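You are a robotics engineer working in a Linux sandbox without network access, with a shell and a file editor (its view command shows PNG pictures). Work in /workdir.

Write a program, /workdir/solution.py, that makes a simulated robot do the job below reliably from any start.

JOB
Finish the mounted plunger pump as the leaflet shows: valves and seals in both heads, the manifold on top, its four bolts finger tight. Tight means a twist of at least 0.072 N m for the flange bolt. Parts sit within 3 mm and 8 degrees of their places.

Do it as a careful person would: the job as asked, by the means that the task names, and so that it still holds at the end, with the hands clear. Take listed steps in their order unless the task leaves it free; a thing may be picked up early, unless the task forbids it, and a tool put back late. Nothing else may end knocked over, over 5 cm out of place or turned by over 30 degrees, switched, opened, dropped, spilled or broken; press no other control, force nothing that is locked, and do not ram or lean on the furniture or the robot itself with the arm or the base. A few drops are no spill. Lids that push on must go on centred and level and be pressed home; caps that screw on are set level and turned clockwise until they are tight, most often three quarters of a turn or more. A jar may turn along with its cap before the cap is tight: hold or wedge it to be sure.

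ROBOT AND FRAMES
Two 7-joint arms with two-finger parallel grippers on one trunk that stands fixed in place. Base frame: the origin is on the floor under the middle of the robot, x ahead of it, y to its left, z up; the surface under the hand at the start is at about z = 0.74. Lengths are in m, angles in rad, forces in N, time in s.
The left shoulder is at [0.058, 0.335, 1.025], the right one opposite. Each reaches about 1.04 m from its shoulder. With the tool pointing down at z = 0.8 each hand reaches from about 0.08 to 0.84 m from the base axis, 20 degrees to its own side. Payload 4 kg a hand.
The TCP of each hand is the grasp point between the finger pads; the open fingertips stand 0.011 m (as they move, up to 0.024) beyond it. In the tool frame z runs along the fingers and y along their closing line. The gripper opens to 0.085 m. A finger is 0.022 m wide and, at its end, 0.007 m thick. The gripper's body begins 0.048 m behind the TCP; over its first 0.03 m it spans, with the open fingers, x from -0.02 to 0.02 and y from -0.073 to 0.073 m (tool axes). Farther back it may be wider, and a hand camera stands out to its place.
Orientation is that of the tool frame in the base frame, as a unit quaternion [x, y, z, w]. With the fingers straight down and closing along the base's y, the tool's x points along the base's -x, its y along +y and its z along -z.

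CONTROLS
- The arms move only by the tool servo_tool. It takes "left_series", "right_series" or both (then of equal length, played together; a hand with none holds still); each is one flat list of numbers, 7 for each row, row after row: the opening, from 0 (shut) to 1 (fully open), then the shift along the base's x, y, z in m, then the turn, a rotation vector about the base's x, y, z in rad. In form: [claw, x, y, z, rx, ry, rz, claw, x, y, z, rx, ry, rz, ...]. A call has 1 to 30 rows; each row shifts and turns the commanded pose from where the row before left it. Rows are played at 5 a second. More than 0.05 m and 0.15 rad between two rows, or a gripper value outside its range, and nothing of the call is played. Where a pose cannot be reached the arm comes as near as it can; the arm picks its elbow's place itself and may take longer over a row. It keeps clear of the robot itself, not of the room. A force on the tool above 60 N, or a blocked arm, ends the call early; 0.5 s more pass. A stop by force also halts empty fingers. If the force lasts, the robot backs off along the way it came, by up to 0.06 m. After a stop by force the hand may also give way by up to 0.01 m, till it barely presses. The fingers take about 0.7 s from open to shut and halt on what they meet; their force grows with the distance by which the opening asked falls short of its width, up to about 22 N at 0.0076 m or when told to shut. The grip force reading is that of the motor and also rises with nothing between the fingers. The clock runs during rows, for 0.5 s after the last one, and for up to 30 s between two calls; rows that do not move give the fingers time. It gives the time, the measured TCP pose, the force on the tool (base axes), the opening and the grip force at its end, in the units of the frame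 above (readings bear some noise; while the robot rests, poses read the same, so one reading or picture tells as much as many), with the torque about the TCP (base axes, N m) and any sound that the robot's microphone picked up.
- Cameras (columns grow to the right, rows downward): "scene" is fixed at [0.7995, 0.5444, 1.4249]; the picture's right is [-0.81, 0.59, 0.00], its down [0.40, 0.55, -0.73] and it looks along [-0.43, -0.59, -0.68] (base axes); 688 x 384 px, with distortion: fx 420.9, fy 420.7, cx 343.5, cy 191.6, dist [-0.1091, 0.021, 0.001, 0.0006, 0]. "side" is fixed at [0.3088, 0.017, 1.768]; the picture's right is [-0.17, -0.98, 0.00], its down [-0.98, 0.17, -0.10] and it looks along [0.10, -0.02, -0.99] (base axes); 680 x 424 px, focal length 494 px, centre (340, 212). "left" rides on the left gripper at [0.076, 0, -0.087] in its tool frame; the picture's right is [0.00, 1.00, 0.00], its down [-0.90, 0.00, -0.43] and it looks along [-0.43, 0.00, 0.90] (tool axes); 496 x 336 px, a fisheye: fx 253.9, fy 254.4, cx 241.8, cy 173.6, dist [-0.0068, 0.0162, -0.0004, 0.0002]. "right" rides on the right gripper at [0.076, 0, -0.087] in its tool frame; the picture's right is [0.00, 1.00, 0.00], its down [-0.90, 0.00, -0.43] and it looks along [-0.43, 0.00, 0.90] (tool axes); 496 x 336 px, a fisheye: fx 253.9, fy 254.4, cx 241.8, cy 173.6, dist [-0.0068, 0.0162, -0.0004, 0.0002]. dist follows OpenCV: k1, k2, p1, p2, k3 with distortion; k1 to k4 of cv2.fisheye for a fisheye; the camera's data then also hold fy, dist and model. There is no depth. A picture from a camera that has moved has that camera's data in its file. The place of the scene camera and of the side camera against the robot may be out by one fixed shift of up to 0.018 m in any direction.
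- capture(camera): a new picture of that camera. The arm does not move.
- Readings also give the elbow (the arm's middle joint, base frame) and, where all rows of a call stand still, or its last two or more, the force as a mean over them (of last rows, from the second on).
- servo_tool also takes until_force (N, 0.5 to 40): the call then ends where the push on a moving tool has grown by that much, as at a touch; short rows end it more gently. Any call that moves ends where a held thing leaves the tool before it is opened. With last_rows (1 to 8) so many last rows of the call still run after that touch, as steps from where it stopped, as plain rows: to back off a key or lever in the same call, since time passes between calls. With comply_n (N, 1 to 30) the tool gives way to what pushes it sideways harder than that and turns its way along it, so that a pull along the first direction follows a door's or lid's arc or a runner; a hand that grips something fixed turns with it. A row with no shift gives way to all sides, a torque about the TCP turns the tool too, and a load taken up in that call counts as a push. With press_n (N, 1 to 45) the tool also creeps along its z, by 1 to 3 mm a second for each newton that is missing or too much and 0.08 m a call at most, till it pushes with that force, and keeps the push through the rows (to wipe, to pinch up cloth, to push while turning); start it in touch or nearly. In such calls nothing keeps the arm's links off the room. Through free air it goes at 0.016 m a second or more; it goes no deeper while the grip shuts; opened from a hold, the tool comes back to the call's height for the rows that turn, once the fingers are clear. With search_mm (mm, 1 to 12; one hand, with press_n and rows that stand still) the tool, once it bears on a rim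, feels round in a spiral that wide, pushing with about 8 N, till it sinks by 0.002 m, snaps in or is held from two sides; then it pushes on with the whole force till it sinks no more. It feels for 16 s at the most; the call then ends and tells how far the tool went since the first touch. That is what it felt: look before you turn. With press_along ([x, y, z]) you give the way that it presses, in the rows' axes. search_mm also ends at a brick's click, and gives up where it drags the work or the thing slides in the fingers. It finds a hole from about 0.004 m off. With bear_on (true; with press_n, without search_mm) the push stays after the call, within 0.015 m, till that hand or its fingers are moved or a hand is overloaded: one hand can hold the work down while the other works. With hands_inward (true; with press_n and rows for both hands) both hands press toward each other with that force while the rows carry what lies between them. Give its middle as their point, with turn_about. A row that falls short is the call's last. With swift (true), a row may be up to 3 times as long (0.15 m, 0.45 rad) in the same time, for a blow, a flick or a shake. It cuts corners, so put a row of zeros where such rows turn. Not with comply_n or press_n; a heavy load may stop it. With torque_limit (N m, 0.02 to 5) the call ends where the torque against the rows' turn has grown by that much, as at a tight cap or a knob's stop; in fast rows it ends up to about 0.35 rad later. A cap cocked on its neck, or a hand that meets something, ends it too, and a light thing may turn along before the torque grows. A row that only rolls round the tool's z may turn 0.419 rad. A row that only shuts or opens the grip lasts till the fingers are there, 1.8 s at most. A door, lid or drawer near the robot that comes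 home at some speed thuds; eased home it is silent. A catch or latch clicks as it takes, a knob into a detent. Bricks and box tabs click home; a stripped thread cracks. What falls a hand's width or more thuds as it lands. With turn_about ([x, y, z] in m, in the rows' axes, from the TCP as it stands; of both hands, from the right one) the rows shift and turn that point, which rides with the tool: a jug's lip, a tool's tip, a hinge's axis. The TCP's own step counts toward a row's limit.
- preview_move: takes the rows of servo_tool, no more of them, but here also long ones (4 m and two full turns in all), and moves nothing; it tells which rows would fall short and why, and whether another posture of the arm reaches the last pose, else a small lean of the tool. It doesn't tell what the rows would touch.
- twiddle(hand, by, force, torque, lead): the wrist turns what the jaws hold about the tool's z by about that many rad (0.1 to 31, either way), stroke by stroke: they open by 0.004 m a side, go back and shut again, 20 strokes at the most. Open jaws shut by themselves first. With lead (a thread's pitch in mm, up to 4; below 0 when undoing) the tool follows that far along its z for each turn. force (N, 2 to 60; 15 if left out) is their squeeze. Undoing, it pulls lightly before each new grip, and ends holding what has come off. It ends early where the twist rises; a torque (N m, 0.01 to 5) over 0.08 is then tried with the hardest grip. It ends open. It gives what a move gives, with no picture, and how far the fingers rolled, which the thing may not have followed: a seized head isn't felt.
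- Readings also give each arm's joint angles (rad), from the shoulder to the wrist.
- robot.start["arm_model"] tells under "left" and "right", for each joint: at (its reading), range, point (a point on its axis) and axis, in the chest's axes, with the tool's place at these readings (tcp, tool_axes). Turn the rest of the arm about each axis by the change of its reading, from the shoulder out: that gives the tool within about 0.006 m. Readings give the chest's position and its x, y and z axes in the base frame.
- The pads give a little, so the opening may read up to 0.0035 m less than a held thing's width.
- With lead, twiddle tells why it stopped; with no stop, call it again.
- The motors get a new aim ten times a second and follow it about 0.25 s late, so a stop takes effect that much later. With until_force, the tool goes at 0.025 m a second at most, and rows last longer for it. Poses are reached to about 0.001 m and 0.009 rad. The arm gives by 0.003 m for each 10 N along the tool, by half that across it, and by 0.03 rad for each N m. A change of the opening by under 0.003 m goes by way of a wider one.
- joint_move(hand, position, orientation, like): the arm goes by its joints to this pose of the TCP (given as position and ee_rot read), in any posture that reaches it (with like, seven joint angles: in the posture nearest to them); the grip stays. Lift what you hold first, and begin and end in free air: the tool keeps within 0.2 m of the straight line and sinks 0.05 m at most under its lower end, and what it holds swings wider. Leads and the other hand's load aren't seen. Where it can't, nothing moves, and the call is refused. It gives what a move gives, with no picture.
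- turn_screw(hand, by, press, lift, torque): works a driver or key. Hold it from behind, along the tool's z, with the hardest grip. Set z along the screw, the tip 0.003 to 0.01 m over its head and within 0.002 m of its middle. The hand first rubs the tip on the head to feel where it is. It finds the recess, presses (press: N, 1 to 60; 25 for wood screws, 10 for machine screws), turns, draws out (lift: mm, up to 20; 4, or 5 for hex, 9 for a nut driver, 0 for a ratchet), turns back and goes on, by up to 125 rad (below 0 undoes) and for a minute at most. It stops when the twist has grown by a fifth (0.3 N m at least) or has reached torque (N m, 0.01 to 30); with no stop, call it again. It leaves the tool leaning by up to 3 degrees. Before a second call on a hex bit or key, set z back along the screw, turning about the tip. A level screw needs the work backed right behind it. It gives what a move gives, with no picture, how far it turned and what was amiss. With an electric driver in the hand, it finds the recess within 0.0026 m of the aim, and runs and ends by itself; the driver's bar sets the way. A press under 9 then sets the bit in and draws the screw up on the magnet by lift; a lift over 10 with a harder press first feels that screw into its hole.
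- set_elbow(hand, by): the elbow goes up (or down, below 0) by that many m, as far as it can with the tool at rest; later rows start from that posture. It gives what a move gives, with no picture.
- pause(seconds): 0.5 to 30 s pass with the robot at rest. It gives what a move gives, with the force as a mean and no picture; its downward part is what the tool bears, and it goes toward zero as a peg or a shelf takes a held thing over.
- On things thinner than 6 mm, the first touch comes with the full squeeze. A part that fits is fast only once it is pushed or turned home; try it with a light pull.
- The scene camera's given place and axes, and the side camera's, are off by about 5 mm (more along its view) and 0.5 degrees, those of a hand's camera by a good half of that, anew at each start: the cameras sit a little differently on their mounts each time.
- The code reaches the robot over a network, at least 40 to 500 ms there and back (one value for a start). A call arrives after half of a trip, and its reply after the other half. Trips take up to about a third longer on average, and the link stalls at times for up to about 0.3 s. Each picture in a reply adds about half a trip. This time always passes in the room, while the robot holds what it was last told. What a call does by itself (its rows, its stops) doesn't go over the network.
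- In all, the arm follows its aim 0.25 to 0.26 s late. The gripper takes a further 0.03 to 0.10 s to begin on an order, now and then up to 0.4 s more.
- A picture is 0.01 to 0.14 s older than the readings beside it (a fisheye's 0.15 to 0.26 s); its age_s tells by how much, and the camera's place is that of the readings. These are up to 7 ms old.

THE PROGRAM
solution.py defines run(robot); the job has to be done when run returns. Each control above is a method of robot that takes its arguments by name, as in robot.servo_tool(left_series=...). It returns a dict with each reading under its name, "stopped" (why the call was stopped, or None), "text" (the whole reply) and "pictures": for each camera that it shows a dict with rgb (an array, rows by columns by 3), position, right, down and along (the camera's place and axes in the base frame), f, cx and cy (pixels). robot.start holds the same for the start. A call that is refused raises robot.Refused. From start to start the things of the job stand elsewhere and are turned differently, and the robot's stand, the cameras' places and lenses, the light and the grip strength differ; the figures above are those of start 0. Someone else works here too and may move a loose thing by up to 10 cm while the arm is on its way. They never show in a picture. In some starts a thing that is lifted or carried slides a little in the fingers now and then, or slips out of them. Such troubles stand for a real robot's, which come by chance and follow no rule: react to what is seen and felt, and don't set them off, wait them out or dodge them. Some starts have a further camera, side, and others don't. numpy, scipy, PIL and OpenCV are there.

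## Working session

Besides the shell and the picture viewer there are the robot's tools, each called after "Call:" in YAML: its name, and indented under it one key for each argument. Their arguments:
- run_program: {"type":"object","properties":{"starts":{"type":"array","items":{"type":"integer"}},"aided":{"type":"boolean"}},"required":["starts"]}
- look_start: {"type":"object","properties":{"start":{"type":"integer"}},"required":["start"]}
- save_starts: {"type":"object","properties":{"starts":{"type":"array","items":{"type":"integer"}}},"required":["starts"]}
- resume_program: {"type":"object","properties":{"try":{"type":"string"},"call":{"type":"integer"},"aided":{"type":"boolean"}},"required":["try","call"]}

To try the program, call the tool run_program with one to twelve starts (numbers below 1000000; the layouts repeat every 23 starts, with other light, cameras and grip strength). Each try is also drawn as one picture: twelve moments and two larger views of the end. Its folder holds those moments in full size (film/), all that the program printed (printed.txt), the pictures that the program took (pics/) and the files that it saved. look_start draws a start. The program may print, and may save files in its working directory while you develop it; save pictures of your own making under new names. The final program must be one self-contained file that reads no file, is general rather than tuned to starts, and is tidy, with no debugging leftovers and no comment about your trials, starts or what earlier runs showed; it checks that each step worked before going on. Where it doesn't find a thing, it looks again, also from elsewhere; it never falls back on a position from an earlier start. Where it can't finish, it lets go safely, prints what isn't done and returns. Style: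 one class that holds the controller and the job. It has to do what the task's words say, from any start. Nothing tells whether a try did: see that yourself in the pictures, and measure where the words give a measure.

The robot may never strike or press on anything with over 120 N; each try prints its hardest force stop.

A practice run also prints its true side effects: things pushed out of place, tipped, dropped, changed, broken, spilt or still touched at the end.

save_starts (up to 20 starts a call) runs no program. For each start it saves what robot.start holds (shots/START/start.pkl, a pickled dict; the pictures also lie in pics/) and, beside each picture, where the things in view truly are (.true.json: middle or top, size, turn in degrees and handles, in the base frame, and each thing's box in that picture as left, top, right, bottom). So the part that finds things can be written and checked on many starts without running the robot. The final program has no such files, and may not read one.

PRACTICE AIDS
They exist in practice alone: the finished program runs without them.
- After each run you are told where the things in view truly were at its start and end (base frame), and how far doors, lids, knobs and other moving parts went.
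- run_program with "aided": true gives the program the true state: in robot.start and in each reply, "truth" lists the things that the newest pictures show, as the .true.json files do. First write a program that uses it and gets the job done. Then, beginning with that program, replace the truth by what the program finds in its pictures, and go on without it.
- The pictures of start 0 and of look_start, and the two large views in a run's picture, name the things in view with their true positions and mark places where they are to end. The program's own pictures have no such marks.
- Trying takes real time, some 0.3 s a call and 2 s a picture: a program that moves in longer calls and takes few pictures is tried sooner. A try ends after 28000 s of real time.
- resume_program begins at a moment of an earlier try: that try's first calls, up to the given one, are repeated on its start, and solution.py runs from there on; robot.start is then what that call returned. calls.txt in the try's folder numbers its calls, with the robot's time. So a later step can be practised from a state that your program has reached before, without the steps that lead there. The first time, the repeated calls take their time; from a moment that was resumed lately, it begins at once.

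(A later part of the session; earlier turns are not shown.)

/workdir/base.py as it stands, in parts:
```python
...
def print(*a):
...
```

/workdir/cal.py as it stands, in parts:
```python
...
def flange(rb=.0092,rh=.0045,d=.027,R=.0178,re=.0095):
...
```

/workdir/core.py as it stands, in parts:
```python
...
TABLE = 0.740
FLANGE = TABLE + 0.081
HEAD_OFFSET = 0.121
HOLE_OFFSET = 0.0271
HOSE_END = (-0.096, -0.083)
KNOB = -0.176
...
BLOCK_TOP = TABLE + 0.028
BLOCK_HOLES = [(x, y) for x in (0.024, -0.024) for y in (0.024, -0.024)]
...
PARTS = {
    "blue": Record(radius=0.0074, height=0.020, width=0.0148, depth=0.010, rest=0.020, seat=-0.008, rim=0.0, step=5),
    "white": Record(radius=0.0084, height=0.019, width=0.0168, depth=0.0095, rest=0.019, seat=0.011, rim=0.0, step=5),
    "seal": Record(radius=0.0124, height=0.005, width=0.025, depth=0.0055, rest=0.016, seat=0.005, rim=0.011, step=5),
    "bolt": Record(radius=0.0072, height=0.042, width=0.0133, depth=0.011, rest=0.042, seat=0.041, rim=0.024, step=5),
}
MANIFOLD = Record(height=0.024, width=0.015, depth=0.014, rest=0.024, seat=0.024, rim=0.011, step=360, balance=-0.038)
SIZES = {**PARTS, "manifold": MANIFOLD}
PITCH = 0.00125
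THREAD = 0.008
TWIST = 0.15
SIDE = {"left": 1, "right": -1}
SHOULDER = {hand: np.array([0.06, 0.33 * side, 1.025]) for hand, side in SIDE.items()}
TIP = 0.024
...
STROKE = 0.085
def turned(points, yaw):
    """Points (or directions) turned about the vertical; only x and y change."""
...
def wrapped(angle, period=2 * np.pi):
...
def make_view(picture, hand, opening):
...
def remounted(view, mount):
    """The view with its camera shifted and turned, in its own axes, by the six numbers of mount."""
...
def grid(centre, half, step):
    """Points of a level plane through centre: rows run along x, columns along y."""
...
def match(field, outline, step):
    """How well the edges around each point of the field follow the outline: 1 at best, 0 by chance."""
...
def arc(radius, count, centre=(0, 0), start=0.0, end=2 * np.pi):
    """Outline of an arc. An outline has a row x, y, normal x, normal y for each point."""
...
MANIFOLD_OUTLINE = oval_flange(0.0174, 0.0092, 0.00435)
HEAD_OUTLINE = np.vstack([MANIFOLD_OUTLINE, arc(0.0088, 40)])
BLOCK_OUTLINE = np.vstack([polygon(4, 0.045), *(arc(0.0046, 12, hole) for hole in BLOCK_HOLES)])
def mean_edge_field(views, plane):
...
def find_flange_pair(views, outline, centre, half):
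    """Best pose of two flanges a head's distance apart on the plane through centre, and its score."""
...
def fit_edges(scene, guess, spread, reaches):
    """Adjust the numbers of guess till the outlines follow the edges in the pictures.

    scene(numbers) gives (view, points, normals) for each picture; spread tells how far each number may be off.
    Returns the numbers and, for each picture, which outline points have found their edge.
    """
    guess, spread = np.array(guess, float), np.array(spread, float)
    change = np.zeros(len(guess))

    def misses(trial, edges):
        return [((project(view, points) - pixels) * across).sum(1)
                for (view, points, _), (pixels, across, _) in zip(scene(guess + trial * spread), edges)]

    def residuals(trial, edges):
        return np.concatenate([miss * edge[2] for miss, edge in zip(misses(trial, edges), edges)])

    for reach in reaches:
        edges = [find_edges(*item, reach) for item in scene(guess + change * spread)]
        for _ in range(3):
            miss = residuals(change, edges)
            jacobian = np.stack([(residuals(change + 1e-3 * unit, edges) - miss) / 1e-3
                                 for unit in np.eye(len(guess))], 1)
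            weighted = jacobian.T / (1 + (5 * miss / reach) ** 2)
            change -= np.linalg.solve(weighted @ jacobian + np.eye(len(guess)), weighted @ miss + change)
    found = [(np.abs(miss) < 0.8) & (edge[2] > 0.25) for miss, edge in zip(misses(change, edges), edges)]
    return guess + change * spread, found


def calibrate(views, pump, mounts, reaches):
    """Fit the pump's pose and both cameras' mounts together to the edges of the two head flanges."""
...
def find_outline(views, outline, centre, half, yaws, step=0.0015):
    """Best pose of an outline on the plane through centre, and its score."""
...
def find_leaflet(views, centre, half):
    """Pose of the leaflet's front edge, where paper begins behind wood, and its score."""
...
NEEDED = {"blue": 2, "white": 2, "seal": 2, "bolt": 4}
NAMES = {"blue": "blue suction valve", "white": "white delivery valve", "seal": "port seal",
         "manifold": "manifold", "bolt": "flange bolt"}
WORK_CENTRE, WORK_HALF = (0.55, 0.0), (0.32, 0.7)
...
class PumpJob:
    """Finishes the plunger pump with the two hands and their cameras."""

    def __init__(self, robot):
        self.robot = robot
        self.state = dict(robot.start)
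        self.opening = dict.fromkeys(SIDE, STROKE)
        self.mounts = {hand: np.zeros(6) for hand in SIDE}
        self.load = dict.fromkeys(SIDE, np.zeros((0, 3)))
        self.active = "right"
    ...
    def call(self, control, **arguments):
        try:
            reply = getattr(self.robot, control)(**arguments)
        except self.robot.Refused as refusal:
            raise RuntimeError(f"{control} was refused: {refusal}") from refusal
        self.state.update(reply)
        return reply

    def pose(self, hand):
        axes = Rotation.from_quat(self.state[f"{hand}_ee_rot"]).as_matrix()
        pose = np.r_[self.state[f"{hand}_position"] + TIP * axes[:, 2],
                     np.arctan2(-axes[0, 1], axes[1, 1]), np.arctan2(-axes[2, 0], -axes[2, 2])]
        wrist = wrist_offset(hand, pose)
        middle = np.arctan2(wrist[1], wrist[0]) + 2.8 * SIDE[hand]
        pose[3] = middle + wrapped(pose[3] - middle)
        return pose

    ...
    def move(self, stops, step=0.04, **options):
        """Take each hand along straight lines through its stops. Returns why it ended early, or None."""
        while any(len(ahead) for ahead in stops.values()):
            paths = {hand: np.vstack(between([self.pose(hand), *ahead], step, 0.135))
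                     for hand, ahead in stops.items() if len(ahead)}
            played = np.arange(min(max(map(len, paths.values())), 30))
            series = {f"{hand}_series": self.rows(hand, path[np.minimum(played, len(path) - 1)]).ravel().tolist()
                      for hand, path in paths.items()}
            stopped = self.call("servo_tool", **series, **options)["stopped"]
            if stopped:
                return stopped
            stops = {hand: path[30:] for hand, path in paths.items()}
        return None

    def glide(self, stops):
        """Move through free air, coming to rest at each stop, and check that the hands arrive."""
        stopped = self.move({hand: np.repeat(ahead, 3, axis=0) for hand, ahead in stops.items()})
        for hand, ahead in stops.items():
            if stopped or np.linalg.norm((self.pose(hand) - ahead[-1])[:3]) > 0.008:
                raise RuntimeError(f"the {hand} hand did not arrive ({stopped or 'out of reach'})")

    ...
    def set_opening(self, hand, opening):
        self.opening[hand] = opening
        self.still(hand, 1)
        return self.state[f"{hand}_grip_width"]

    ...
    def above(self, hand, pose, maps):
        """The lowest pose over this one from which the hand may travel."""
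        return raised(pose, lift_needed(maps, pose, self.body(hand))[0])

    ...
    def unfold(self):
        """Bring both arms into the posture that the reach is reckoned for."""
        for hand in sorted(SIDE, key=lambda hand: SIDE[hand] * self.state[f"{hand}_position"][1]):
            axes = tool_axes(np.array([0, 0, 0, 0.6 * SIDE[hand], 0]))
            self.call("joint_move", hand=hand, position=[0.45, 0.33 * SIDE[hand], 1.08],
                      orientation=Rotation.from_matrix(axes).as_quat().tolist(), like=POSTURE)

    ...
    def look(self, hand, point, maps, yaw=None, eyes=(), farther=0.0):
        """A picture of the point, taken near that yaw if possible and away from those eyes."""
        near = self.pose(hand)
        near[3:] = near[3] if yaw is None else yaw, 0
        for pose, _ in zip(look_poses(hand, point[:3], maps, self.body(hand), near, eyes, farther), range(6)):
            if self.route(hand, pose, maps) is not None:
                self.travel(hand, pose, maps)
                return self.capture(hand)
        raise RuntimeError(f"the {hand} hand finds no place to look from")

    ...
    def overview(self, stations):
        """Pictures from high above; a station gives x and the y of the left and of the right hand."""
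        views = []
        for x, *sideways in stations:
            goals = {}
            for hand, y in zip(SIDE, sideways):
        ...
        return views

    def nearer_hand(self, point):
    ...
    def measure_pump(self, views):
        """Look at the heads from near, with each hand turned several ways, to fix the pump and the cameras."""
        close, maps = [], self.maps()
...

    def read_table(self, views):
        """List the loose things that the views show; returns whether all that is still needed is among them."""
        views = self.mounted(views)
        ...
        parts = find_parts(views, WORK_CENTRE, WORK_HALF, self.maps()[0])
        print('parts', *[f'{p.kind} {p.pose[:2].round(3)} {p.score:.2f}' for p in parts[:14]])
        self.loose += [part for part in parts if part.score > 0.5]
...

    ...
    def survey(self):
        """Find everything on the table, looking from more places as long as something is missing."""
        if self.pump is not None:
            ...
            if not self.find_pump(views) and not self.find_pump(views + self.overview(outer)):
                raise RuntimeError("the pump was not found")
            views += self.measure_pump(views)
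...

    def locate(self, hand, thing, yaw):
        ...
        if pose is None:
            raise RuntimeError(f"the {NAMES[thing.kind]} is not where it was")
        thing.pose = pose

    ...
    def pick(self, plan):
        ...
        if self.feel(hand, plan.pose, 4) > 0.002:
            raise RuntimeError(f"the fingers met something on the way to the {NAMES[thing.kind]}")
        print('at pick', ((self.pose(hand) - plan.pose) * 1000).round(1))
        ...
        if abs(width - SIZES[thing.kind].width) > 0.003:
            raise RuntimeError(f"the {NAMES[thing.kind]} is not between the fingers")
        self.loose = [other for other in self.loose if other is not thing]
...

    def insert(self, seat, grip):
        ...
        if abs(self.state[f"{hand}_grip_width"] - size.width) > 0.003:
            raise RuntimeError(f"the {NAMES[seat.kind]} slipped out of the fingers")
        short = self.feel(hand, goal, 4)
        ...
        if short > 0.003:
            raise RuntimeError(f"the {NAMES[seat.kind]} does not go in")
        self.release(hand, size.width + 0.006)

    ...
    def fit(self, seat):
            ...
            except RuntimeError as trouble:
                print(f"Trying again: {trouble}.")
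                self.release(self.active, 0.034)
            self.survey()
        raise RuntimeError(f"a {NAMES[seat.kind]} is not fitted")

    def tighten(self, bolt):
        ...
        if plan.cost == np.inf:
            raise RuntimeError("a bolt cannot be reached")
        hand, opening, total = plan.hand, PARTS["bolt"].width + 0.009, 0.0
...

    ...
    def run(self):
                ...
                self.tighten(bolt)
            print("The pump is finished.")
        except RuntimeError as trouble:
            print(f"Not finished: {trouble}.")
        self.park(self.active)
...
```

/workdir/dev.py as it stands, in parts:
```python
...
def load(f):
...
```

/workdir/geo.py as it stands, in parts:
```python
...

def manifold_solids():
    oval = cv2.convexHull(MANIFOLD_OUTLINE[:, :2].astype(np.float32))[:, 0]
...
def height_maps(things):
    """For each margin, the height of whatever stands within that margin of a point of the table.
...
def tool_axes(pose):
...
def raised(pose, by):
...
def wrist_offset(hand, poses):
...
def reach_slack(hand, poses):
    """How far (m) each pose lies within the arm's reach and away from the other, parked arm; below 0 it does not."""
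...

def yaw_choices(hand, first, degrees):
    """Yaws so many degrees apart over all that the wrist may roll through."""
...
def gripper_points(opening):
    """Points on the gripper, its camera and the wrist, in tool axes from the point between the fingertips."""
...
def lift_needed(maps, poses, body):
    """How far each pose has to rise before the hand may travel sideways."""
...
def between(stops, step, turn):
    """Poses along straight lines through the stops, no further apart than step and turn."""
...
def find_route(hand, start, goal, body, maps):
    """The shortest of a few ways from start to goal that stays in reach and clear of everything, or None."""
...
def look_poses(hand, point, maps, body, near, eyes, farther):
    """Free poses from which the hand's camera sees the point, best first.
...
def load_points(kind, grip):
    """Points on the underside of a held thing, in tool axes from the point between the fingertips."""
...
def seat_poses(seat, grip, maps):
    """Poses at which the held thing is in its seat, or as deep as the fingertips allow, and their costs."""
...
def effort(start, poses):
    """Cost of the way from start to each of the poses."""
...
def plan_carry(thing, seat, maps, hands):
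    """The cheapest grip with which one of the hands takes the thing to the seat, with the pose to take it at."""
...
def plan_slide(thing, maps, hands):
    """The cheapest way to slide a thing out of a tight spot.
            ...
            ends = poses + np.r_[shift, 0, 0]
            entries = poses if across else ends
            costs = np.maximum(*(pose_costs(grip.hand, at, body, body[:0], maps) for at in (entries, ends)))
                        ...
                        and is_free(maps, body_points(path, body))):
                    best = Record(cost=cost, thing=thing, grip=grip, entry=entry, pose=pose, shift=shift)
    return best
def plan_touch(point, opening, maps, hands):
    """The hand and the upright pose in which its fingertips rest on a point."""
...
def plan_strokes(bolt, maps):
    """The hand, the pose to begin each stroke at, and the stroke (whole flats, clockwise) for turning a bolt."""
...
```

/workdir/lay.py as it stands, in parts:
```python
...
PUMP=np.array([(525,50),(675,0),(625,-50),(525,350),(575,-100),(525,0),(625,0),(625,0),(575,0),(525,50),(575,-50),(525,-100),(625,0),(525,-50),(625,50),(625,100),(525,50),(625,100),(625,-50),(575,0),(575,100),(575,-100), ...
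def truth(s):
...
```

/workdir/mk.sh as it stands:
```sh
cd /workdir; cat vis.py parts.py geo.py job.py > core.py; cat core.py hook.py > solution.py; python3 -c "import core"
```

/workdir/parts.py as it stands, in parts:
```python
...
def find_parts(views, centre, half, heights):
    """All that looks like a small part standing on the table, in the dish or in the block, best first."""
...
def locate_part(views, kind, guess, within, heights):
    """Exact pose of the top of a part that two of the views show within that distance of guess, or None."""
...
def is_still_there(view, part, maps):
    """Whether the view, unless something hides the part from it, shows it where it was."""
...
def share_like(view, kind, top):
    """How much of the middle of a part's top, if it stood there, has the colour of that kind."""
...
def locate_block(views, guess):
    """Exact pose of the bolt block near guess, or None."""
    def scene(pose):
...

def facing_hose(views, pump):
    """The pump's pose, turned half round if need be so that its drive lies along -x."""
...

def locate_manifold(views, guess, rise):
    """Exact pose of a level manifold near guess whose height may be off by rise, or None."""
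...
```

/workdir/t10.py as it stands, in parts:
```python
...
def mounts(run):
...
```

```bash
cd /workdir; python3 - <<'E'
s=open('parts.py').read()
a=s.index('def facing_hose');b=s.index('def locate_manifold')
s=s[:a]+'''def right_way_round(views, pose, mark, radius):
    """The pose, turned half round if need be so that a round mark lies at that place of its frame."""
    def score(trial):
        plane = grid(trial[:3] + turned(mark, trial[3]), 0.024, 0.001)
        return match(mean_edge_field(views, plane), arc(radius, 60), 0.001)[20:29, 20:29].max()

    return max((pose, pose + (0, 0, 0, np.pi)), key=score)


'''+s[b:]
open('parts.py','w').write(s)
E
cat > job.py <<'E'


# ---------------------------------------------------------------- the job

NEEDED = {"blue": 2, "white": 2, "seal": 2, "manifold": 1, "bolt": 4}
NAMES = {"blue": "blue suction valve", "white": "white delivery valve", "seal": "port seal",
         "manifold": "manifold", "bolt": "flange bolt", "block": "bolt block"}
WORK_CENTRE, WORK_HALF = (0.55, 0.0), (0.32, 0.7)
POSTURE = [0.0, 0.25, 0.0, 1.5, 0.0, 1.4, 2.55]
ATTEMPTS = 8
AWKWARD = {"manifold": 4.0, "bolt": 4.5, "blue": 8.0, "white": 8.0, "seal": np.inf}


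class PumpJob:
    """Finishes the plunger pump with the two hands and their cameras."""

    def __init__(self, robot):
        self.robot = robot
        self.state = dict(robot.start)
        self.opening = dict.fromkeys(SIDE, STROKE)
        self.lag = dict.fromkeys(SIDE, np.zeros(3))
        self.mounts = dict.fromkeys(SIDE, np.zeros(6))
        self.active = "right"
        self.held = None
        self.pump = None
        self.fixed = [Record(kind="trunk", pose=np.array([0, 0, TABLE, 0]))]
        self.loose = []
        self.fitted = []

    # ---- moving

    def call(self, control, **arguments):
        try:
            reply = getattr(self.robot, control)(**arguments)
        except self.robot.Refused as refusal:
            raise RuntimeError(f"{control} was refused: {refusal}") from refusal
        self.state.update(reply)
        if reply.get("stopped"):
            self.lag = dict.fromkeys(SIDE, np.zeros(3))
        return reply

    def pose(self, hand):
        axes = Rotation.from_quat(self.state[f"{hand}_ee_rot"]).as_matrix()
        pose = np.r_[self.state[f"{hand}_position"] + TIP * axes[:, 2],
                     np.arctan2(-axes[0, 1], axes[1, 1]), np.arctan2(-axes[2, 0], -axes[2, 2])]
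        wrist = wrist_offset(hand, pose)
        middle = np.arctan2(wrist[1], wrist[0]) + 2.8 * SIDE[hand]
        pose[3] = middle + wrapped(pose[3] - middle)
        return pose

    def hands(self):
        return {hand: self.pose(hand) for hand in SIDE}

    def rows(self, hand, path):
        """Rows for servo_tool. They count from the last aim, which the measured pose misses by the lag."""
        axes = tool_axes(path)
        points = np.vstack([self.state[f"{hand}_position"] + self.lag[hand], path[:, :3] - TIP * axes[..., 2]])
        turns = Rotation.concatenate([Rotation.from_quat(self.state[f"{hand}_ee_rot"]), Rotation.from_matrix(axes)])
        return np.c_[np.full(len(path), self.opening[hand] / STROKE), np.diff(points, axis=0),
                     (turns[1:] * turns[:-1].inv()).as_rotvec()]

    def move(self, stops, step=0.04, **options):
        """Take each hand along straight lines through its stops. Returns why it ended early, or None."""
        while any(len(ahead) for ahead in stops.values()):
            paths = {hand: np.vstack(between([self.pose(hand), *ahead], step, 0.135))
                     for hand, ahead in stops.items() if len(ahead)}
            count = min(max(map(len, paths.values())), 30)
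            played = {hand: path[np.minimum(np.arange(count), len(path) - 1)] for hand, path in paths.items()}
            series = {f"{hand}_series": self.rows(hand, path).ravel().tolist() for hand, path in played.items()}
            stopped = self.call("servo_tool", **series, **options)["stopped"]
            if stopped:
                return stopped
            for hand, path in played.items():
                self.lag[hand] = 0.75 * np.clip((path[-1] - self.pose(hand))[:3], -0.004, 0.004)
            stops = {hand: path[30:] for hand, path in paths.items()}
        return None

    def glide(self, stops):
        """Move through free air, coming to rest at each stop, and check that the hands arrive."""
        stopped = self.move({hand: np.repeat(ahead, 3, axis=0) for hand, ahead in stops.items()})
        for hand, ahead in stops.items():
            if stopped or np.linalg.norm((self.pose(hand) - ahead[-1])[:3]) > 0.008:
                raise RuntimeError(f"the {hand} hand did not arrive ({stopped or 'out of reach'})")

    def feel(self, goal, force):
        """Go slowly to goal or till the hand meets that force. Returns how far it ends from goal."""
        self.move({self.active: [goal, goal]}, step=0.005, until_force=force)
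        return (self.pose(self.active) - goal)[:3]

    def still(self, rows, **options):
        row = [self.opening[self.active] / STROKE, 0, 0, 0, 0, 0, 0]
        return self.call("servo_tool", **{f"{self.active}_series": row * rows}, **options)

    def width(self):
        return self.state[f"{self.active}_grip_width"]

    def set_opening(self, opening):
        self.opening[self.active] = opening
        self.still(1)

    def roll(self, opening, by, **options):
        """Set the opening, then turn the upright hand by that yaw. Returns why it ended early, or None."""
        self.opening[self.active] = opening
        count = int(abs(by) / 0.4) + 1
        rows = np.zeros((count + 1, 7))
        rows[:, 0], rows[1:, 4:] = opening / STROKE, -by / count * tool_axes(self.pose(self.active))[:, 2]
        return self.call("servo_tool", **{f"{self.active}_series": rows.ravel().tolist()}, **options)["stopped"]

    def maps(self, *left_out):
        return height_maps([thing for thing in self.fixed + self.loose + self.fitted
                            if not any(thing is other for other in left_out)])

    def body(self, hand):
        """Points on a hand and on what it holds."""
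        points = gripper_points(round(max(self.opening[hand], self.state[f"{hand}_grip_width"]), 3))
        if self.held and hand == self.held.grip.hand:
            return np.vstack([points, load_points(self.held.thing.kind, self.held.grip)])
        return points

    def above(self, hand, pose, maps):
        """The lowest pose over this one from which the hand may travel."""
        return raised(pose, lift_needed(maps, pose, self.body(hand))[0])

    def route(self, hand, goal, maps):
        here = self.pose(hand)
        start = self.above(hand, here, maps)
        stops = find_route(hand, start, goal, self.body(hand), maps)
        return stops if stops is None or start[2] == here[2] else [start, *stops]

    def take_over(self, hand):
        """Make this the working hand, with the other one out of its way."""
        if hand != self.active:
            self.park()
            self.active = hand

    def travel(self, goal, maps):
        stops = self.route(self.active, goal, maps)
        if stops is None:
            raise RuntimeError(f"the {self.active} hand finds no free way")
        self.glide({self.active: stops or [goal]})

    def hover(self, hand, opening, pose):
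        """Bring the hand over a pose, at that opening."""
        self.take_over(hand)
        maps = self.maps()
        if abs(opening - self.opening[hand]) > 0.001:
            self.glide({hand: [self.above(hand, self.pose(hand), maps)]})
        self.opening[hand] = opening
        self.travel(self.above(hand, pose, maps), maps)

    def park(self):
        side = SIDE[self.active]
        yaw = side * np.clip(side * self.pose(self.active)[3], 0.9, 4)
        self.travel(np.array([0.35, 0.45 * side, 0.98, yaw, 0]), self.maps())

    def unfold(self, hand):
        """Bring an arm into the posture that its reach is reckoned for."""
        axes = tool_axes(np.array([0, 0, 0, 0.6 * SIDE[hand], 0]))
        self.call("joint_move", hand=hand, position=[0.45, 0.33 * SIDE[hand], 1.08],
                  orientation=Rotation.from_matrix(axes).as_quat().tolist(), like=POSTURE)
        self.lag[hand] = np.zeros(3)

    # ---- looking

    def capture(self, hand):
        picture = self.call("capture", camera=hand)["pictures"][hand]
        return make_view(picture, hand, self.state[f"{hand}_grip_width"])

    def mounted(self, views):
        return [remounted(view, self.mounts[view.hand]) for view in views]

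    def look(self, hand, point, yaw=None, earlier=(), farther=0.0, maps=None):
        """A picture of the point, taken near that yaw if possible and from elsewhere than the earlier ones."""
        self.take_over(hand)
        maps, near = maps or self.maps(), self.pose(hand)
        near[3:] = near[3] if yaw is None else yaw, 0
        poses = look_poses(hand, point[:3], maps, self.body(hand), near, [view.eye for view in earlier], farther)
        for pose, _ in zip(poses, range(6)):
            if self.route(hand, pose, maps) is not None:
                self.travel(pose, maps)
                return self.capture(hand)
        raise RuntimeError(f"the {hand} hand finds no place to look from")

    def overview(self, stations):
        """Pictures from high above; a station gives x and the y of the left and of the right hand."""
        views = []
        for x, *sideways in stations:
            goals = {}
            for hand, y in zip(SIDE, sideways):
                self.opening[hand] = 0.034
                bearing = np.arctan2(y - SHOULDER[hand][1], x - SHOULDER[hand][0])
                goals[hand] = [np.array([x, y, 1.026, SIDE[hand] * max(SIDE[hand] * bearing + 0.15, 0), 0])]
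            self.move(goals)
            self.move(goals)
            views += [self.capture(hand) for hand in SIDE]
        return views

    def on_pump(self, x, y, height=0.0):
        return self.pump.pose + np.r_[turned([x, y, height], self.pump.pose[3]), 0]

    def find_pump(self, views):
        """Find the pump and the leaflet in the overview; returns whether the pump was there."""
        pose, score = max((find_flange_pair([view for view in views if view.hand == hand], HEAD_OUTLINE,
                                            (*WORK_CENTRE, FLANGE), WORK_HALF) for hand in SIDE), key=lambda f: f[1])
        print('#pump', pose.round(4), round(score, 2))
        if score < 0.22:
            return False
        pose, self.mounts, _ = calibrate(views, pose, self.mounts, (5, 4, 3, 2, 1.5))
        self.pump = Record(kind="pump", pose=right_way_round(self.mounted(views), pose, (*HOSE_END, -0.027), 0.0115))
        self.fixed.append(self.pump)
        pose, score = find_leaflet(self.mounted(views), (*WORK_CENTRE, TABLE), WORK_HALF)
        print('#leaflet', pose.round(4), round(score, 2))
        if score > 0.4:
            self.fixed.append(Record(kind="leaflet", pose=pose))
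        return True

    def measure_pump(self, views):
        """Look at the heads from near, with each hand turned several ways, to fix the pump and the cameras."""
        close = []
        heads = sorted((self.on_pump(0, side * HEAD_OFFSET) for side in (1, -1)), key=lambda head: -head[1])
        for hand, head in zip(SIDE, heads):
            for yaw in (0.5, 1.8, 3.1, 3.1, 1.8):
                close.append(self.look(hand, head, SIDE[hand] * yaw, [view for view in close[-2:] if view.hand == hand]))
        self.pump.pose, self.mounts, found = calibrate(views + close, self.pump.pose, self.mounts, (8, 6, 4, 3, 2, 1.5))
        print('#pump', self.pump.pose.round(4), [(m * 1000).round(1) for m in self.mounts.values()], [int(f.mean() * 100) for f in found])
        return close

    def lying(self, kind):
        return [thing for thing in self.loose if thing.kind == kind]

    def rest_height(self, part):
        """The height of a small part's top where it stands: on the table, in the dish or in the block."""
        def within(kind, radius):
            return any(np.linalg.norm((thing.pose - part.pose)[:2]) < radius for thing in self.lying(kind))

        return (TABLE + PARTS[part.kind].rest + 0.004 * (part.kind != "seal" and within("dish", 0.08))
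                + 0.006 * within("block", 0.045))

    def read_table(self, views):
        """List the loose things that the views show; returns whether all that is still needed is among them."""
        views = self.mounted(views)
        wanted = {kind: count - sum(seat.kind == kind for seat in self.fitted) for kind, count in NEEDED.items()}
        self.loose = []
        for kind, outline, top, yaws in (("block", BLOCK_OUTLINE, BLOCK_TOP, np.radians(np.arange(-45, 45, 3))),
                                         ("dish", arc(0.083, 120), TABLE + 0.013, [0.0])):
            pose, score = find_outline(views, outline, (*WORK_CENTRE, top), WORK_HALF, yaws)
            print('#', kind, pose.round(4), round(score, 2))
            if score > 0.3:
                self.loose.append(Record(kind=kind, pose=pose))
        if wanted["manifold"]:
            pose, score = find_flange_pair(views, MANIFOLD_OUTLINE, (*WORK_CENTRE, TABLE + MANIFOLD.rest), WORK_HALF)
            print('#manifold', pose.round(4), round(score, 2))
            if score > 0.22:
                self.loose.append(Record(kind="manifold", pose=right_way_round(views, pose, (0, KNOB, 0.024), 0.0158)))
        parts = find_parts(views, WORK_CENTRE, WORK_HALF, self.maps()[0])
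        print('#parts', *[f'{p.kind} {p.pose[:2].round(3)} {p.score:.2f}' for p in parts[:14]])
        for part in parts:
            if part.score > 0.45 and len(self.lying(part.kind)) < wanted[part.kind]:
                part.pose[2] = self.rest_height(part)
                self.loose.append(part)
        return all(len(self.lying(kind)) == count for kind, count in wanted.items()) and all(
            part.score > 0.5 for kind in PARTS for part in self.lying(kind))

    def survey(self):
        """Find everything on the table, looking from more places as long as something is missing."""
        if self.pump is not None:
            self.park()
        views = self.overview([(0.5, 0.33, -0.11), (0.36, 0.33, -0.11), (0.36, 0.11, -0.33),
                               (0.5, 0.11, -0.33), (0.64, 0.11, -0.33), (0.64, 0.33, -0.11)])
        outer = [(0.58, 0.52, -0.52), (0.45, 0.55, -0.55), (0.32, 0.55, -0.55)]
        if self.pump is None:
            if not self.find_pump(views) and not self.find_pump(views + self.overview(outer)):
                raise RuntimeError("the pump was not found")
            self.active = "right"
            views += self.measure_pump(views)
        if self.read_table(views):
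            return
        self.park()
        views += self.overview(outer)
        if self.read_table(views):
            return
        for side in (-1, 1):
            for x, y in ((0.07, 0.08), (0, 0.18), (-0.06, 0.12), (-0.13, 0.07)):
                spot = self.on_pump(x, side * y, -0.07)
                views.append(self.look(nearer_hand(spot), spot, farther=0.08))
        self.read_table(views)

    def locate(self, hand, thing, yaw=None):
        """Look at a thing from near, from more places if need be, and correct its pose."""
        maps, views = self.maps(thing), []
        for _ in range(3):
            if thing.kind == "manifold":
                for side in (1, -1):
                    end = thing.pose[:3] + turned([0, side * HEAD_OFFSET, 0], thing.pose[3])
                    views.append(self.look(hand, end, yaw, views[-2:-1], farther=0.03))
                pose = locate_manifold(self.mounted(views), thing.pose, 0.0003)
            else:
                for _ in range(1 if views else 2):
                    views.append(self.look(hand, thing.pose, yaw, views, maps=maps))
                pose = (locate_block(self.mounted(views), thing.pose) if thing.kind == "block"
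                        else locate_part(self.mounted(views), thing.kind, thing.pose, 0.012, maps[0]))
            print('#located', thing.kind, None if pose is None else (pose.round(4), ((pose - thing.pose)[:3] * 1000).round(1)))
            if pose is not None:
                thing.pose = pose
                return
        raise RuntimeError(f"the {NAMES[thing.kind]} is not where it was")

    # ---- handling

    def plan(self, things, seat):
        """The cheapest way to take one of the things to the seat."""
        if not things:
            raise RuntimeError(f"no {NAMES[seat.kind]} is to be seen")
        return min((plan_carry(thing, seat, self.maps(thing), self.hands()) for thing in things),
                   key=lambda plan: plan.cost)

    def prepared(self, thing, planner):
        """What the planner makes of a thing once that has been looked at from near."""
        plan = planner()
        if plan.cost < np.inf:
            self.locate(plan.grip.hand, thing, plan.pose[3])
            plan = planner()
        if plan.cost == np.inf:
            raise RuntimeError(f"the {NAMES[thing.kind]} cannot be reached")
        print('#plan', thing.kind, round(plan.cost, 2), plan.pose.round(3), *[v if isinstance(v, str) else f'{k[0]}{float(v):.3f}' for k, v in vars(plan.grip).items()])
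        return plan

    def pick(self, plan):
        """Take the planned grip, and note where on the thing the fingers came to lie."""
        thing, grip = plan.thing, plan.grip
        self.hover(grip.hand, grip.opening, plan.entry)
        if thing.kind in PARTS and not is_still_there(*self.mounted([self.capture(grip.hand)]), thing, self.maps(thing)):
            raise RuntimeError(f"the {NAMES[thing.kind]} has been moved")
        for goal in [plan.pose] if plan.entry is plan.pose else [plan.entry, plan.pose]:
            if np.linalg.norm(self.feel(goal, 4)) > 0.003:
                raise RuntimeError(f"the fingers met something on the way to the {NAMES[thing.kind]}")
        self.set_opening(0.0)
        print('#at pick', ((self.pose(grip.hand) - plan.pose) * 1000).round(1), self.width())
        if not self.holds(thing.kind):
            raise RuntimeError(f"the {NAMES[thing.kind]} is not between the fingers")
        pose = self.pose(grip.hand)
        grip.offset, _, height = turned(pose[:3] - thing.pose[:3], -pose[3])
        grip.depth = -height
        self.loose = [other for other in self.loose if other is not thing]
        self.held = plan
        self.capture(grip.hand)  # dev

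    def holds(self, kind):
        return -0.003 < self.width() - SIZES[kind].width < 0.004

    def release(self):
        self.set_opening(SIZES[self.held.thing.kind].width + 0.006)
        self.held = None

    def lower(self, seat):
        """Carry the held thing over a seat and lower it till it meets something; returns the pose aimed at."""
        grip, maps = self.held.grip, self.maps()
        poses, costs = seat_poses(seat, grip, maps)
        costs = np.where(reach_slack(grip.hand, poses) > 0, np.minimum(costs, 20), np.inf)
        goal = poses[np.argmin(costs + effort(self.pose(grip.hand), poses))]
        self.travel(self.above(grip.hand, goal, maps), maps)
        self.capture(grip.hand)  # dev
        if not self.holds(seat.kind):
            raise RuntimeError(f"the {NAMES[seat.kind]} slipped out of the fingers")
        self.feel(goal, 4)
        return goal

    def insert(self, seat):
        """Put the held thing into its seat, feeling for it where the thing comes down on the rim."""
        for search in (3, 6, 10):
            goal = self.lower(seat)
            print('#insert', ((self.pose(self.active) - goal) * 1000).round(1))
            if self.pose(self.active)[2] > goal[2] + 0.0025:
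                r = self.still(3, press_n=4, search_mm=search, press_along=[0, 0, -1])
                print('#search', ((self.pose(self.active) - goal) * 1000).round(1), r['stopped'][28:90])
            if self.pose(self.active)[2] < goal[2] + 0.004:
                if seat.kind == "bolt":
                    seat.pose[3] = goal[3] - np.pi / 2 + np.pi / 6 * (self.width() > 0.0142)
                self.release()
                return
        raise RuntimeError(f"the {NAMES[seat.kind]} does not go in")

    def carry(self, thing, seat):
        self.pick(self.prepared(thing, lambda: self.plan([thing], seat)))
        self.insert(seat)

    def put_down(self):
        """Free the hand after a mishap: what it still holds goes back where it came from."""
        if self.held and self.holds(self.held.thing.kind):
            thing = self.held.thing
            self.lower(Record(kind=thing.kind, pose=thing.pose, floor=TABLE))
            self.loose.append(thing)
        if self.held:
            self.release()

    def slide(self, thing):
        """Draw a thing out of a tight spot without lifting it."""
        plan = self.prepared(thing, lambda: plan_slide(thing, self.maps(thing), self.hands()))
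        self.pick(plan)
        start = self.pose(self.active)
        self.feel(start + (*plan.shift[:2], 0.0007, 0, 0), 15)
        thing.pose = thing.pose + (*(self.pose(self.active) - start)[:2], 0, 0)
        print('#slid', plan.shift, thing.pose)
        self.release()
        self.loose.append(thing)

    def free_holes(self):
        """The seats for a bolt that are left in the block."""
        holes = [np.r_[block.pose[:2] + turned(hole, block.pose[3]), BLOCK_TOP + 0.02, 0]
                 for block in self.lying("block") for hole in BLOCK_HOLES]
        return [Record(kind="bolt", pose=hole, floor=BLOCK_TOP) for hole in holes
                if all(np.linalg.norm((bolt.pose - hole)[:2]) > 0.01 for bolt in self.lying("bolt"))]

    def stow(self, bolt):
        """Stand a bolt in the block, where it is out of the way and easy to take."""
        def best_hole():
            return min(self.free_holes(), key=lambda hole: self.plan([bolt], hole).cost)

        if not self.free_holes():
            raise RuntimeError("there is no place for a bolt that is in the way")
        block, = self.lying("block")
        self.locate(nearer_hand(block.pose), block)
        hole = best_hole()
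        self.carry(bolt, hole)
        self.loose.append(Record(kind="bolt", pose=hole.pose))

    def make_room(self, plan, seat):
        """Ease an awkward grip by taking a bolt away, or by sliding the thing aside; returns whether it did."""
        thing = plan.thing
        for bolt in self.lying("bolt") if self.free_holes() else []:
            if bolt is not thing and plan_carry(thing, seat, self.maps(thing, bolt), self.hands()).cost < plan.cost - 2:
                self.stow(bolt)
                return True
        if thing.kind != "bolt" and plan_slide(thing, self.maps(thing), self.hands()).cost < plan.cost:
            self.slide(thing)
            return True
        return False

    def stow_covered_bolts(self, manifold_seat):
        """Stand those bolts in the block that the fitted manifold would hang over."""
        hole = Record(kind="bolt", pose=self.on_pump(HOLE_OFFSET, -HEAD_OFFSET, PARTS["bolt"].seat), floor=FLANGE)
        for bolt in self.lying("bolt"):
            later = height_maps([*self.fixed, *self.lying("block"), manifold_seat])
            cost = plan_carry(bolt, hole, later, self.hands()).cost
            if cost > AWKWARD["bolt"] and any(self.plan([bolt], free).cost < cost - 1 for free in self.free_holes()):
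                self.stow(bolt)

    # ---- checking

    def touch(self, point, opening=0.0, force=5):
        """Press the fingertips on a point; returns how far above it they come to rest (-0.005 if on nothing)."""
        plan = plan_touch(point, opening, self.maps(), self.hands())
        if plan.cost == np.inf:
            raise RuntimeError("a seat cannot be reached")
        self.hover(plan.hand, opening, raised(plan.pose, 0.012))
        height = self.feel(raised(plan.pose, -0.005), force)[2] - 0.005
        print('#touch', round(height * 1000, 1))
        return height

    def inspect(self, seat):
        """Press a part home and check it. Returns its pose, or None if the seat is empty."""
        if seat.kind == "manifold":
            return self.inspect_manifold(seat)
        if seat.kind == "blue":
            high = self.touch(np.r_[seat.pose[:2], FLANGE])
            if high > 0.0015:
                return np.r_[seat.pose[:2], FLANGE + high, 0]
            view, = self.mounted([self.look(self.active, np.r_[seat.pose[:2], FLANGE])])
            print('#blue', share_like(view, "blue", seat.pose))
            return seat.pose if share_like(view, "blue", seat.pose) > 0.4 else None
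        high = self.touch(seat.pose, 0.0215 if seat.kind == "seal" else 0.0)
        return seat.pose + (0, 0, high, 0) if high > -0.003 else None

    def inspect_manifold(self, seat):
        ends = [self.on_pump(0, side * HEAD_OFFSET, MANIFOLD.seat) for side in (-1, 1)]
        highs, views = [], []
        self.loose.append(seat)
        for end in ends:
            highs.append(self.touch(raised(np.r_[end, 0], 0.0005), force=10))
            for _ in range(2):
                views.append(self.look(self.active, end, earlier=views[-1:]))
        self.loose.pop()
        pose = locate_manifold(self.mounted(views), seat.pose + (0, 0, np.mean(highs), 0), 0.001)
        print('#seated', None if pose is None else ((pose - seat.pose) * 1000).round(1))
        return None if pose is None or min(highs) < -0.003 else np.r_[pose[:2], seat.pose[2] + max(highs), pose[3]]

    # ---- the steps

    def fit(self, seat):
        """Fit one part, taking it up again where it sits badly and finding it again where it got lost."""
        astray = []
        for _ in range(ATTEMPTS):
            begun = bool(astray)
            try:
                if seat.kind == "manifold" and not astray:
                    self.stow_covered_bolts(seat)
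                plan = self.plan(astray or self.lying(seat.kind), seat)
                if plan.cost > AWKWARD[seat.kind] and not astray and self.make_room(plan, seat):
                    continue
                self.carry(plan.thing, seat)
            except RuntimeError as trouble:
                print(f"Trying again: {trouble}.")
                begun = begun or (self.held is not None and self.held.thing.kind == seat.kind)
                self.put_down()
                self.survey()
                expected = NEEDED[seat.kind] - sum(other.kind == seat.kind for other in self.fitted)
                if not begun or len(self.lying(seat.kind)) == expected:
                    astray = []
                    continue
            pose = self.inspect(seat)
            if pose is not None and is_seated(pose, seat):
                seat.pose = np.r_[pose[:2], seat.pose[2], pose[3]]
                self.fitted.append(seat)
                return
            print(f"Trying again: the {NAMES[seat.kind]} is not in its seat.")
            astray = [] if pose is None else [Record(kind=seat.kind, pose=pose)]
            if pose is None:
                self.survey()
            self.loose += astray
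        raise RuntimeError(f"a {NAMES[seat.kind]} is not fitted")

    def screw_down(self, bolt):
        """Turn a bolt clockwise, stroke by stroke, till two grips in a row meet the twist of a tight bolt."""
        plan = plan_strokes(bolt, self.maps(bolt))
        if plan.cost == np.inf:
            raise RuntimeError("a bolt cannot be reached")
        opening, flat, last = PARTS["bolt"].width + 0.009, np.pi / 3, plan.pose[3] - plan.stroke
        print('#strokes', plan.hand, plan.pose.round(3), round(plan.stroke, 2), round(plan.cost, 2))
        self.hover(plan.hand, opening, plan.pose)
        if self.feel(plan.pose, 4)[2] > 0.003:
            raise RuntimeError("the fingers met something on the way to a bolt")
        yaw, total, stops, top = plan.pose[3], 0.0, 0, bolt.pose[2]
        while total < 60:
            stopped = self.roll(0.0, min(last - yaw, -0.5), torque_limit=TWIST)
            by = yaw - self.pose(plan.hand)[3]
            total += by
            print('#stroke', round(by, 2), round(total, 1), self.width(), self.state[f"{plan.hand}_wrist_torque"], self.state[f"{plan.hand}_wrist_force"], ((self.pose(plan.hand) - plan.pose)[:3] * 1000).round(1), stopped and stopped[28:70])
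            if not self.holds("bolt"):
                raise RuntimeError("a bolt is not between the fingers")
            stops = (stops + 1 if by < 0.6 else 1) if stopped else 0
            if stops == 2:
                break
            back = flat * np.floor((plan.pose[3] - yaw + by + 0.1) / flat)
            yaw += back - by
            self.roll(opening, back)
            sunk = min(PITCH * total / (2 * np.pi), top - FLANGE - PARTS["bolt"].seat + THREAD)
            self.move({plan.hand: [np.r_[plan.pose[:2], plan.pose[2] - sunk, yaw, 0]]})
        self.set_opening(opening)
        bolt.pose[3] = self.pose(plan.hand)[3] - np.pi / 2
        return stops == 2

    def tighten(self, bolt):
        """Screw a bolt down and feel that its head has come down on the flange."""
        home = bolt.pose[:3] - (0, 0, THREAD)
        for _ in range(3):
            try:
                tight = self.screw_down(bolt)
            except RuntimeError as trouble:
                print(f"Trying again: {trouble}.")
                tight = False
                self.set_opening(PARTS["bolt"].width + 0.009)
            bolt.pose[2] = home[2]
            high = self.touch(home)
            bolt.pose[2] += high
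            if tight and abs(high) < 0.0015:
                return
        raise RuntimeError("a flange bolt is not tight")

    def assemble(self):
        for hand in sorted(SIDE, key=lambda hand: SIDE[hand] * self.state[f"{hand}_position"][1]):
            self.unfold(hand)
        self.survey()
        for kind in ("blue", "white", "seal"):
            for side in (-1, 1):
                self.fit(Record(kind=kind, pose=self.on_pump(0, side * HEAD_OFFSET, PARTS[kind].seat), floor=FLANGE))
        manifold = Record(kind="manifold", pose=self.on_pump(0, 0, MANIFOLD.seat), floor=FLANGE)
        self.fit(manifold)
        holes = [manifold.pose[:2] + turned([x, y], manifold.pose[3])
                 for y in (-HEAD_OFFSET, HEAD_OFFSET) for x in (HOLE_OFFSET, -HOLE_OFFSET)]
        bolts = [Record(kind="bolt", pose=np.r_[hole, FLANGE + PARTS["bolt"].seat, 0], floor=FLANGE) for hole in holes]
        for bolt in bolts:
            self.fit(bolt)
        for bolt in bolts:
            self.tighten(bolt)

    def run(self):
        try:
            self.assemble()
            print("The pump is finished.")
        except RuntimeError as trouble:
            print(f"Not finished: {trouble}.")
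        try:
            self.put_down()
            self.park()
        except RuntimeError as trouble:
            print(f"The hand is not clear: {trouble}.")


def run(robot):
    PumpJob(robot).run()
E
python3 - <<'E'
s=open('/workdir/geo.py').read()
s=s.replace('''def yaw_choices(''','''def nearer_hand(point):
    return "left" if point[1] > 0 else "right"


def yaw_choices(''')
s+='''

def is_seated(pose, seat):
    """Whether a part at that pose lies well within what its seat allows."""
    swing = HEAD_OFFSET * abs(wrapped(pose[3] - seat.pose[3])) if seat.kind == "manifold" else 0
    return np.linalg.norm((pose - seat.pose)[:2]) + swing < 0.0028 and abs(pose[2] - seat.pose[2]) < 0.0018
'''
s=s.replace("entries = poses if across else ends","entries = poses if across else ends")
s=s.replace("grip=grip, entry=entry, pose=pose, shift=shift)","grip=grip, entry=pose if across else entry, pose=pose, shift=shift)")
open('/workdir/geo.py','w').write(s)
E
cat > fake.py <<'E'
# kinematic stand-in to exercise the planner offline: perception comes from the truth
import sys,time,numpy as np,pickle
import core
from core import *
from lay import truth,PUMP
def world(s):
    T=[Record(kind='pump',pose=np.r_[PUMP[s],FLANGE,0])]
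    for t in truth(s):
        n=t['name'];c=np.array(t['centre'][:2]);a=np.radians(t['yaw']);u=np.array([np.cos(a),np.sin(a)]);top=t['foot_top_z'][1]
        k=[k for k in('blue','white','seal','block','bolt','dish','manifold','leaflet') if k in n][0]
        p={'manifold':np.r_[c-.0155*u,.764,a+np.pi/2],'leaflet':np.r_[c-turned([.0965,0],a+np.pi/2),TABLE,a+np.pi/2],'bolt':np.r_[c,top,a+np.pi/6]}.get(k,np.r_[c,top,a])
        T.append(Record(kind=k,pose=p))
    return T
class Robot:
    Refused=ValueError
    def __init__(s,n):
        s.start={k:v for k,v in pickle.load(open(f'shots/{n%23}/start.pkl','rb')).items() if k!='pictures'};s.st=dict(s.start);s.t=0;s.held=0.015;s.pics=0;s.tw=0
    def joint_move(s,hand,position,orientation,like):
        s.st[hand+'_position']=np.array(position);s.st[hand+'_ee_rot']=np.array(orientation);return dict(s.st,stopped=None)
    def servo_tool(s,**k):
        if 'torque_limit' in k:
            s.tw+=1
            if s.tw%4 in(3,0):
                for h in SIDE:
                    if h+'_series' in k: s.st[h+'_grip_width']=.0133
                return dict(s.st,stopped='torque')
        for h in SIDE:
            if h+'_series' in k:
                R=np.reshape(k[h+'_series'],(-1,7));assert len(R)<=30
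                for r in R:
                    assert np.linalg.norm(r[1:4])<=.05 and np.linalg.norm(r[4:])<=(.15 if r[1:4].any() else .419),r
                    s.st[h+'_position']=np.add(s.st[h+'_position'],r[1:4]);s.st[h+'_ee_rot']=(Rotation.from_rotvec(r[4:])*Rotation.from_quat(s.st[h+'_ee_rot'])).as_quat()
                s.st[h+'_grip_width']=r[0]*.085 or s.held
        s.t+=.2*len(R)+.8;return dict(s.st,stopped=None)
    def capture(s,camera):
        s.pics+=1;s.t+=.4;A=Rotation.from_quat(s.st[camera+'_ee_rot']).as_matrix()
        return dict(pictures={camera:Record(eye=s.st[camera+'_position']+A@[.076,0,-.087],hand=camera)})
def play(n,T):
    R=Robot(n);J=PumpJob(R);out=[]
    core.print=lambda *a:out.append(' '.join(map(str,a)))
    core.make_view=lambda p,*a:p;J.mounted=lambda v:v
    def fp(v): J.pump=T[0];J.fixed+=[t for t in T if t.kind in('pump','leaflet')];return True
    def rt(v):
        if not J.loose and not J.fitted: J.loose=[t for t in T if t.kind not in('pump','leaflet')]
        elif sum(o.startswith('Try') for o in out)>1: raise RuntimeError('given up')
        return True
    J.find_pump=fp;J.read_table=rt;core.calibrate=lambda v,p,m,r:(p,m,[])
    core.locate_part=lambda v,k,g,*a:g;core.locate_manifold=lambda v,g,*a:g;core.locate_block=lambda v,g:g;core.is_still_there=lambda *a:True;core.share_like=lambda *a:1
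    pk,tc,sw=J.pick,J.touch,J.stow
    def pick(p): R.held=SIZES[p.thing.kind].width;return pk(p)
    def touch(*a,**k): R.held=0;tc(*a,**k);return 0
    def stow(b): out.append('#stow');sw(b)
    J.pick=pick;J.touch=touch;J.stow=stow;t=time.time()
    J.run()
    print(n,round(R.t),R.pics,round(time.time()-t),[o for o in out if o.startswith(('Not','Try','The h'))][:2],' '.join(o.split()[1][:2]+o.split()[2] if o[1]=='p' else o.split()[0] for o in out if o.startswith(('#stow','#slid')) or o.startswith('#plan') and float(o.split()[2])>2.5),[o.split()[-2] for o in out if o.startswith('#strokes')],flush=True)
if __name__=='__main__':
  for n in map(int,sys.argv[1:]): play(n,world(n))
E
sh mk.sh; (python3 fake.py $(seq 0 2 22) > f0.txt 2>&1 &  python3 fake.py $(seq 1 2 22) > f1.txt 2>&1; wait); cat f0.txt f1.txt | sort -n | cut -c1-260
```

```text
Still running in the background as job /tmp/bash_jobs.1000/17bf97894809 (pid 2597).
```

```bash
cd /workdir; sleep 120; cat f0.txt f1.txt | sort -n | cut -c1-260
```

```text
0 602 82 26 ['Trying again: a bolt is not between the fingers.', 'Trying again: a bolt is not between the fingers.']  ['3.14', '3.14', '3.14', '3.14', '3.14', '3.14', '3.14', '3.14', '3.14', '3.14', '3.14', '3.14']
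1 214 63 42 ['Trying again: the white delivery valve cannot be reached.', 'Trying again: the white delivery valve cannot be reached.']  []
2 661 89 42 ['Trying again: a bolt is not between the fingers.', 'Trying again: a bolt is not between the fingers.'] bl6.11 se2.7 #stow bo2.67 ['3.14', '3.14', '3.14', '3.14', '3.14', '3.14', '3.14', '3.14', '3.14', '3.14', '3.14', '3.14']
3 585 82 54 ['Trying again: a bolt is not between the fingers.', 'Trying again: a bolt is not between the fingers.'] bo4.43 ['3.14', '3.14', '3.14', '3.14', '3.14', '3.14', '3.14', '3.14', '3.14', '3.14', '3.14', '3.14']
4 587 82 50 ['Trying again: a bolt is not between the fingers.', 'Trying again: a bolt is not between the fingers.'] bo4.14 ['3.14', '3.14', '3.14', '3.14', '3.14', '3.14', '3.14', '3.14', '3.14', '3.14', '3.14', '3.14']
5 610 82 30 ['Trying again: a bolt is not between the fingers.', 'Trying again: a bolt is not between the fingers.']  ['3.14', '3.14', '3.14', '3.14', '3.14', '3.14', '3.14', '3.14', '3.14', '3.14', '3.14', '3.14']
6 626 82 41 ['Trying again: a bolt is not between the fingers.', 'Trying again: a bolt is not between the fingers.'] bo2.97 bo4.14 ['3.14', '3.14', '3.14', '3.14', '3.14', '3.14', '3.14', '3.14', '3.14', '3.14', '3.14', '3.14']
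7 642 82 38 ['Trying again: a bolt is not between the fingers.', 'Trying again: a bolt is not between the fingers.'] se2.6 ['2.09', '2.09', '2.09', '3.14', '3.14', '3.14', '2.09', '2.09', '2.09', '3.14', '3.14', '3.14']
8 646 89 50 ['Trying again: a bolt is not between the fingers.', 'Trying again: a bolt is not between the fingers.'] #stow bo4.51 bo3.34 ['3.14', '3.14', '3.14', '3.14', '3.14', '3.14', '3.14', '3.14', '3.14', '3.14', '3.14', '3.14']
9 597 82 32 ['Trying again: a bolt is not between the fingers.', 'Trying again: a bolt is not between the fingers.']  ['3.14', '3.14', '3.14', '3.14', '3.14', '3.14', '3.14', '3.14', '3.14', '3.14', '3.14', '3.14']
10 601 82 43 ['Trying again: a bolt is not between the fingers.', 'Trying again: a bolt is not between the fingers.']  ['3.14', '3.14', '3.14', '3.14', '3.14', '3.14', '3.14', '3.14', '3.14', '3.14', '3.14', '3.14']
11 614 85 131 ['Trying again: a bolt is not between the fingers.', 'Trying again: a bolt is not between the fingers.'] #slid ['3.14', '3.14', '3.14', '3.14', '3.14', '3.14', '3.14', '3.14', '3.14', '3.14', '3.14', '3.14']
12 662 89 39 ['Trying again: a bolt is not between the fingers.', 'Trying again: a bolt is not between the fingers.'] #stow ['3.14', '3.14', '3.14', '3.14', '3.14', '3.14', '3.14', '3.14', '3.14', '3.14', '3.14', '3.14']
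13 602 82 53 ['Trying again: a bolt is not between the fingers.', 'Trying again: a bolt is not between the fingers.'] bo3.11 ['3.14', '3.14', '3.14', '3.14', '3.14', '3.14', '2.09', '2.09', '2.09', '3.14', '3.14', '3.14']
14 303 78 88 ['Trying again: the manifold cannot be reached.', 'Trying again: the manifold cannot be reached.']  []
15 615 82 53 ['Trying again: a bolt is not between the fingers.', 'Trying again: a bolt is not between the fingers.'] wh2.85 bo3.79 ['3.14', '3.14', '3.14', '3.14', '3.14', '3.14', '3.14', '3.14', '3.14', '3.14', '3.14', '3.14']
16 598 82 64 ['Trying again: a bolt is not between the fingers.', 'Trying again: a bolt is not between the fingers.'] bo3.92 ['3.14', '3.14', '3.14', '3.14', '3.14', '3.14', '3.14', '3.14', '3.14', '3.14', '3.14', '3.14']
17 629 85 81 ['Trying again: a bolt is not between the fingers.', 'Trying again: a bolt is not between the fingers.'] #slid bo11.13 ['3.14', '3.14', '3.14', '3.14', '3.14', '3.14', '3.14', '3.14', '3.14', '3.14', '3.14', '3.14']
18 655 89 39 ['Trying again: a bolt is not between the fingers.', 'Trying again: a bolt is not between the fingers.'] se2.7 #stow ['3.14', '3.14', '3.14', '3.14', '3.14', '3.14', '3.14', '3.14', '3.14', '3.14', '3.14', '3.14']
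19 649 89 49 ['Trying again: a bolt is not between the fingers.', 'Trying again: a bolt is not between the fingers.'] #stow bo3.03 ['3.14', '3.14', '3.14', '3.14', '3.14', '3.14', '3.14', '3.14', '3.14', '3.14', '3.14', '3.14']
20 596 82 22 ['Trying again: a bolt is not between the fingers.', 'Trying again: a bolt is not between the fingers.']  ['3.14', '3.14', '3.14', '3.14', '3.14', '3.14', '3.14', '3.14', '3.14', '3.14', '3.14', '3.14']
21 632 89 43 ['Trying again: a bolt is not between the fingers.', 'Trying again: a bolt is not between the fingers.'] #stow bo2.57 ['3.14', '3.14', '3.14', '3.14', '3.14', '3.14', '3.14', '3.14', '3.14', '3.14', '3.14', '3.14']
22 603 82 31 ['Trying again: a bolt is not between the fingers.', 'Trying again: a bolt is not between the fingers.'] bo3.32 ['3.14', '3.14', '3.14', '3.14', '3.14', '3.14', '3.14', '3.14', '3.14', '3.14', '3.14', '3.14']
```

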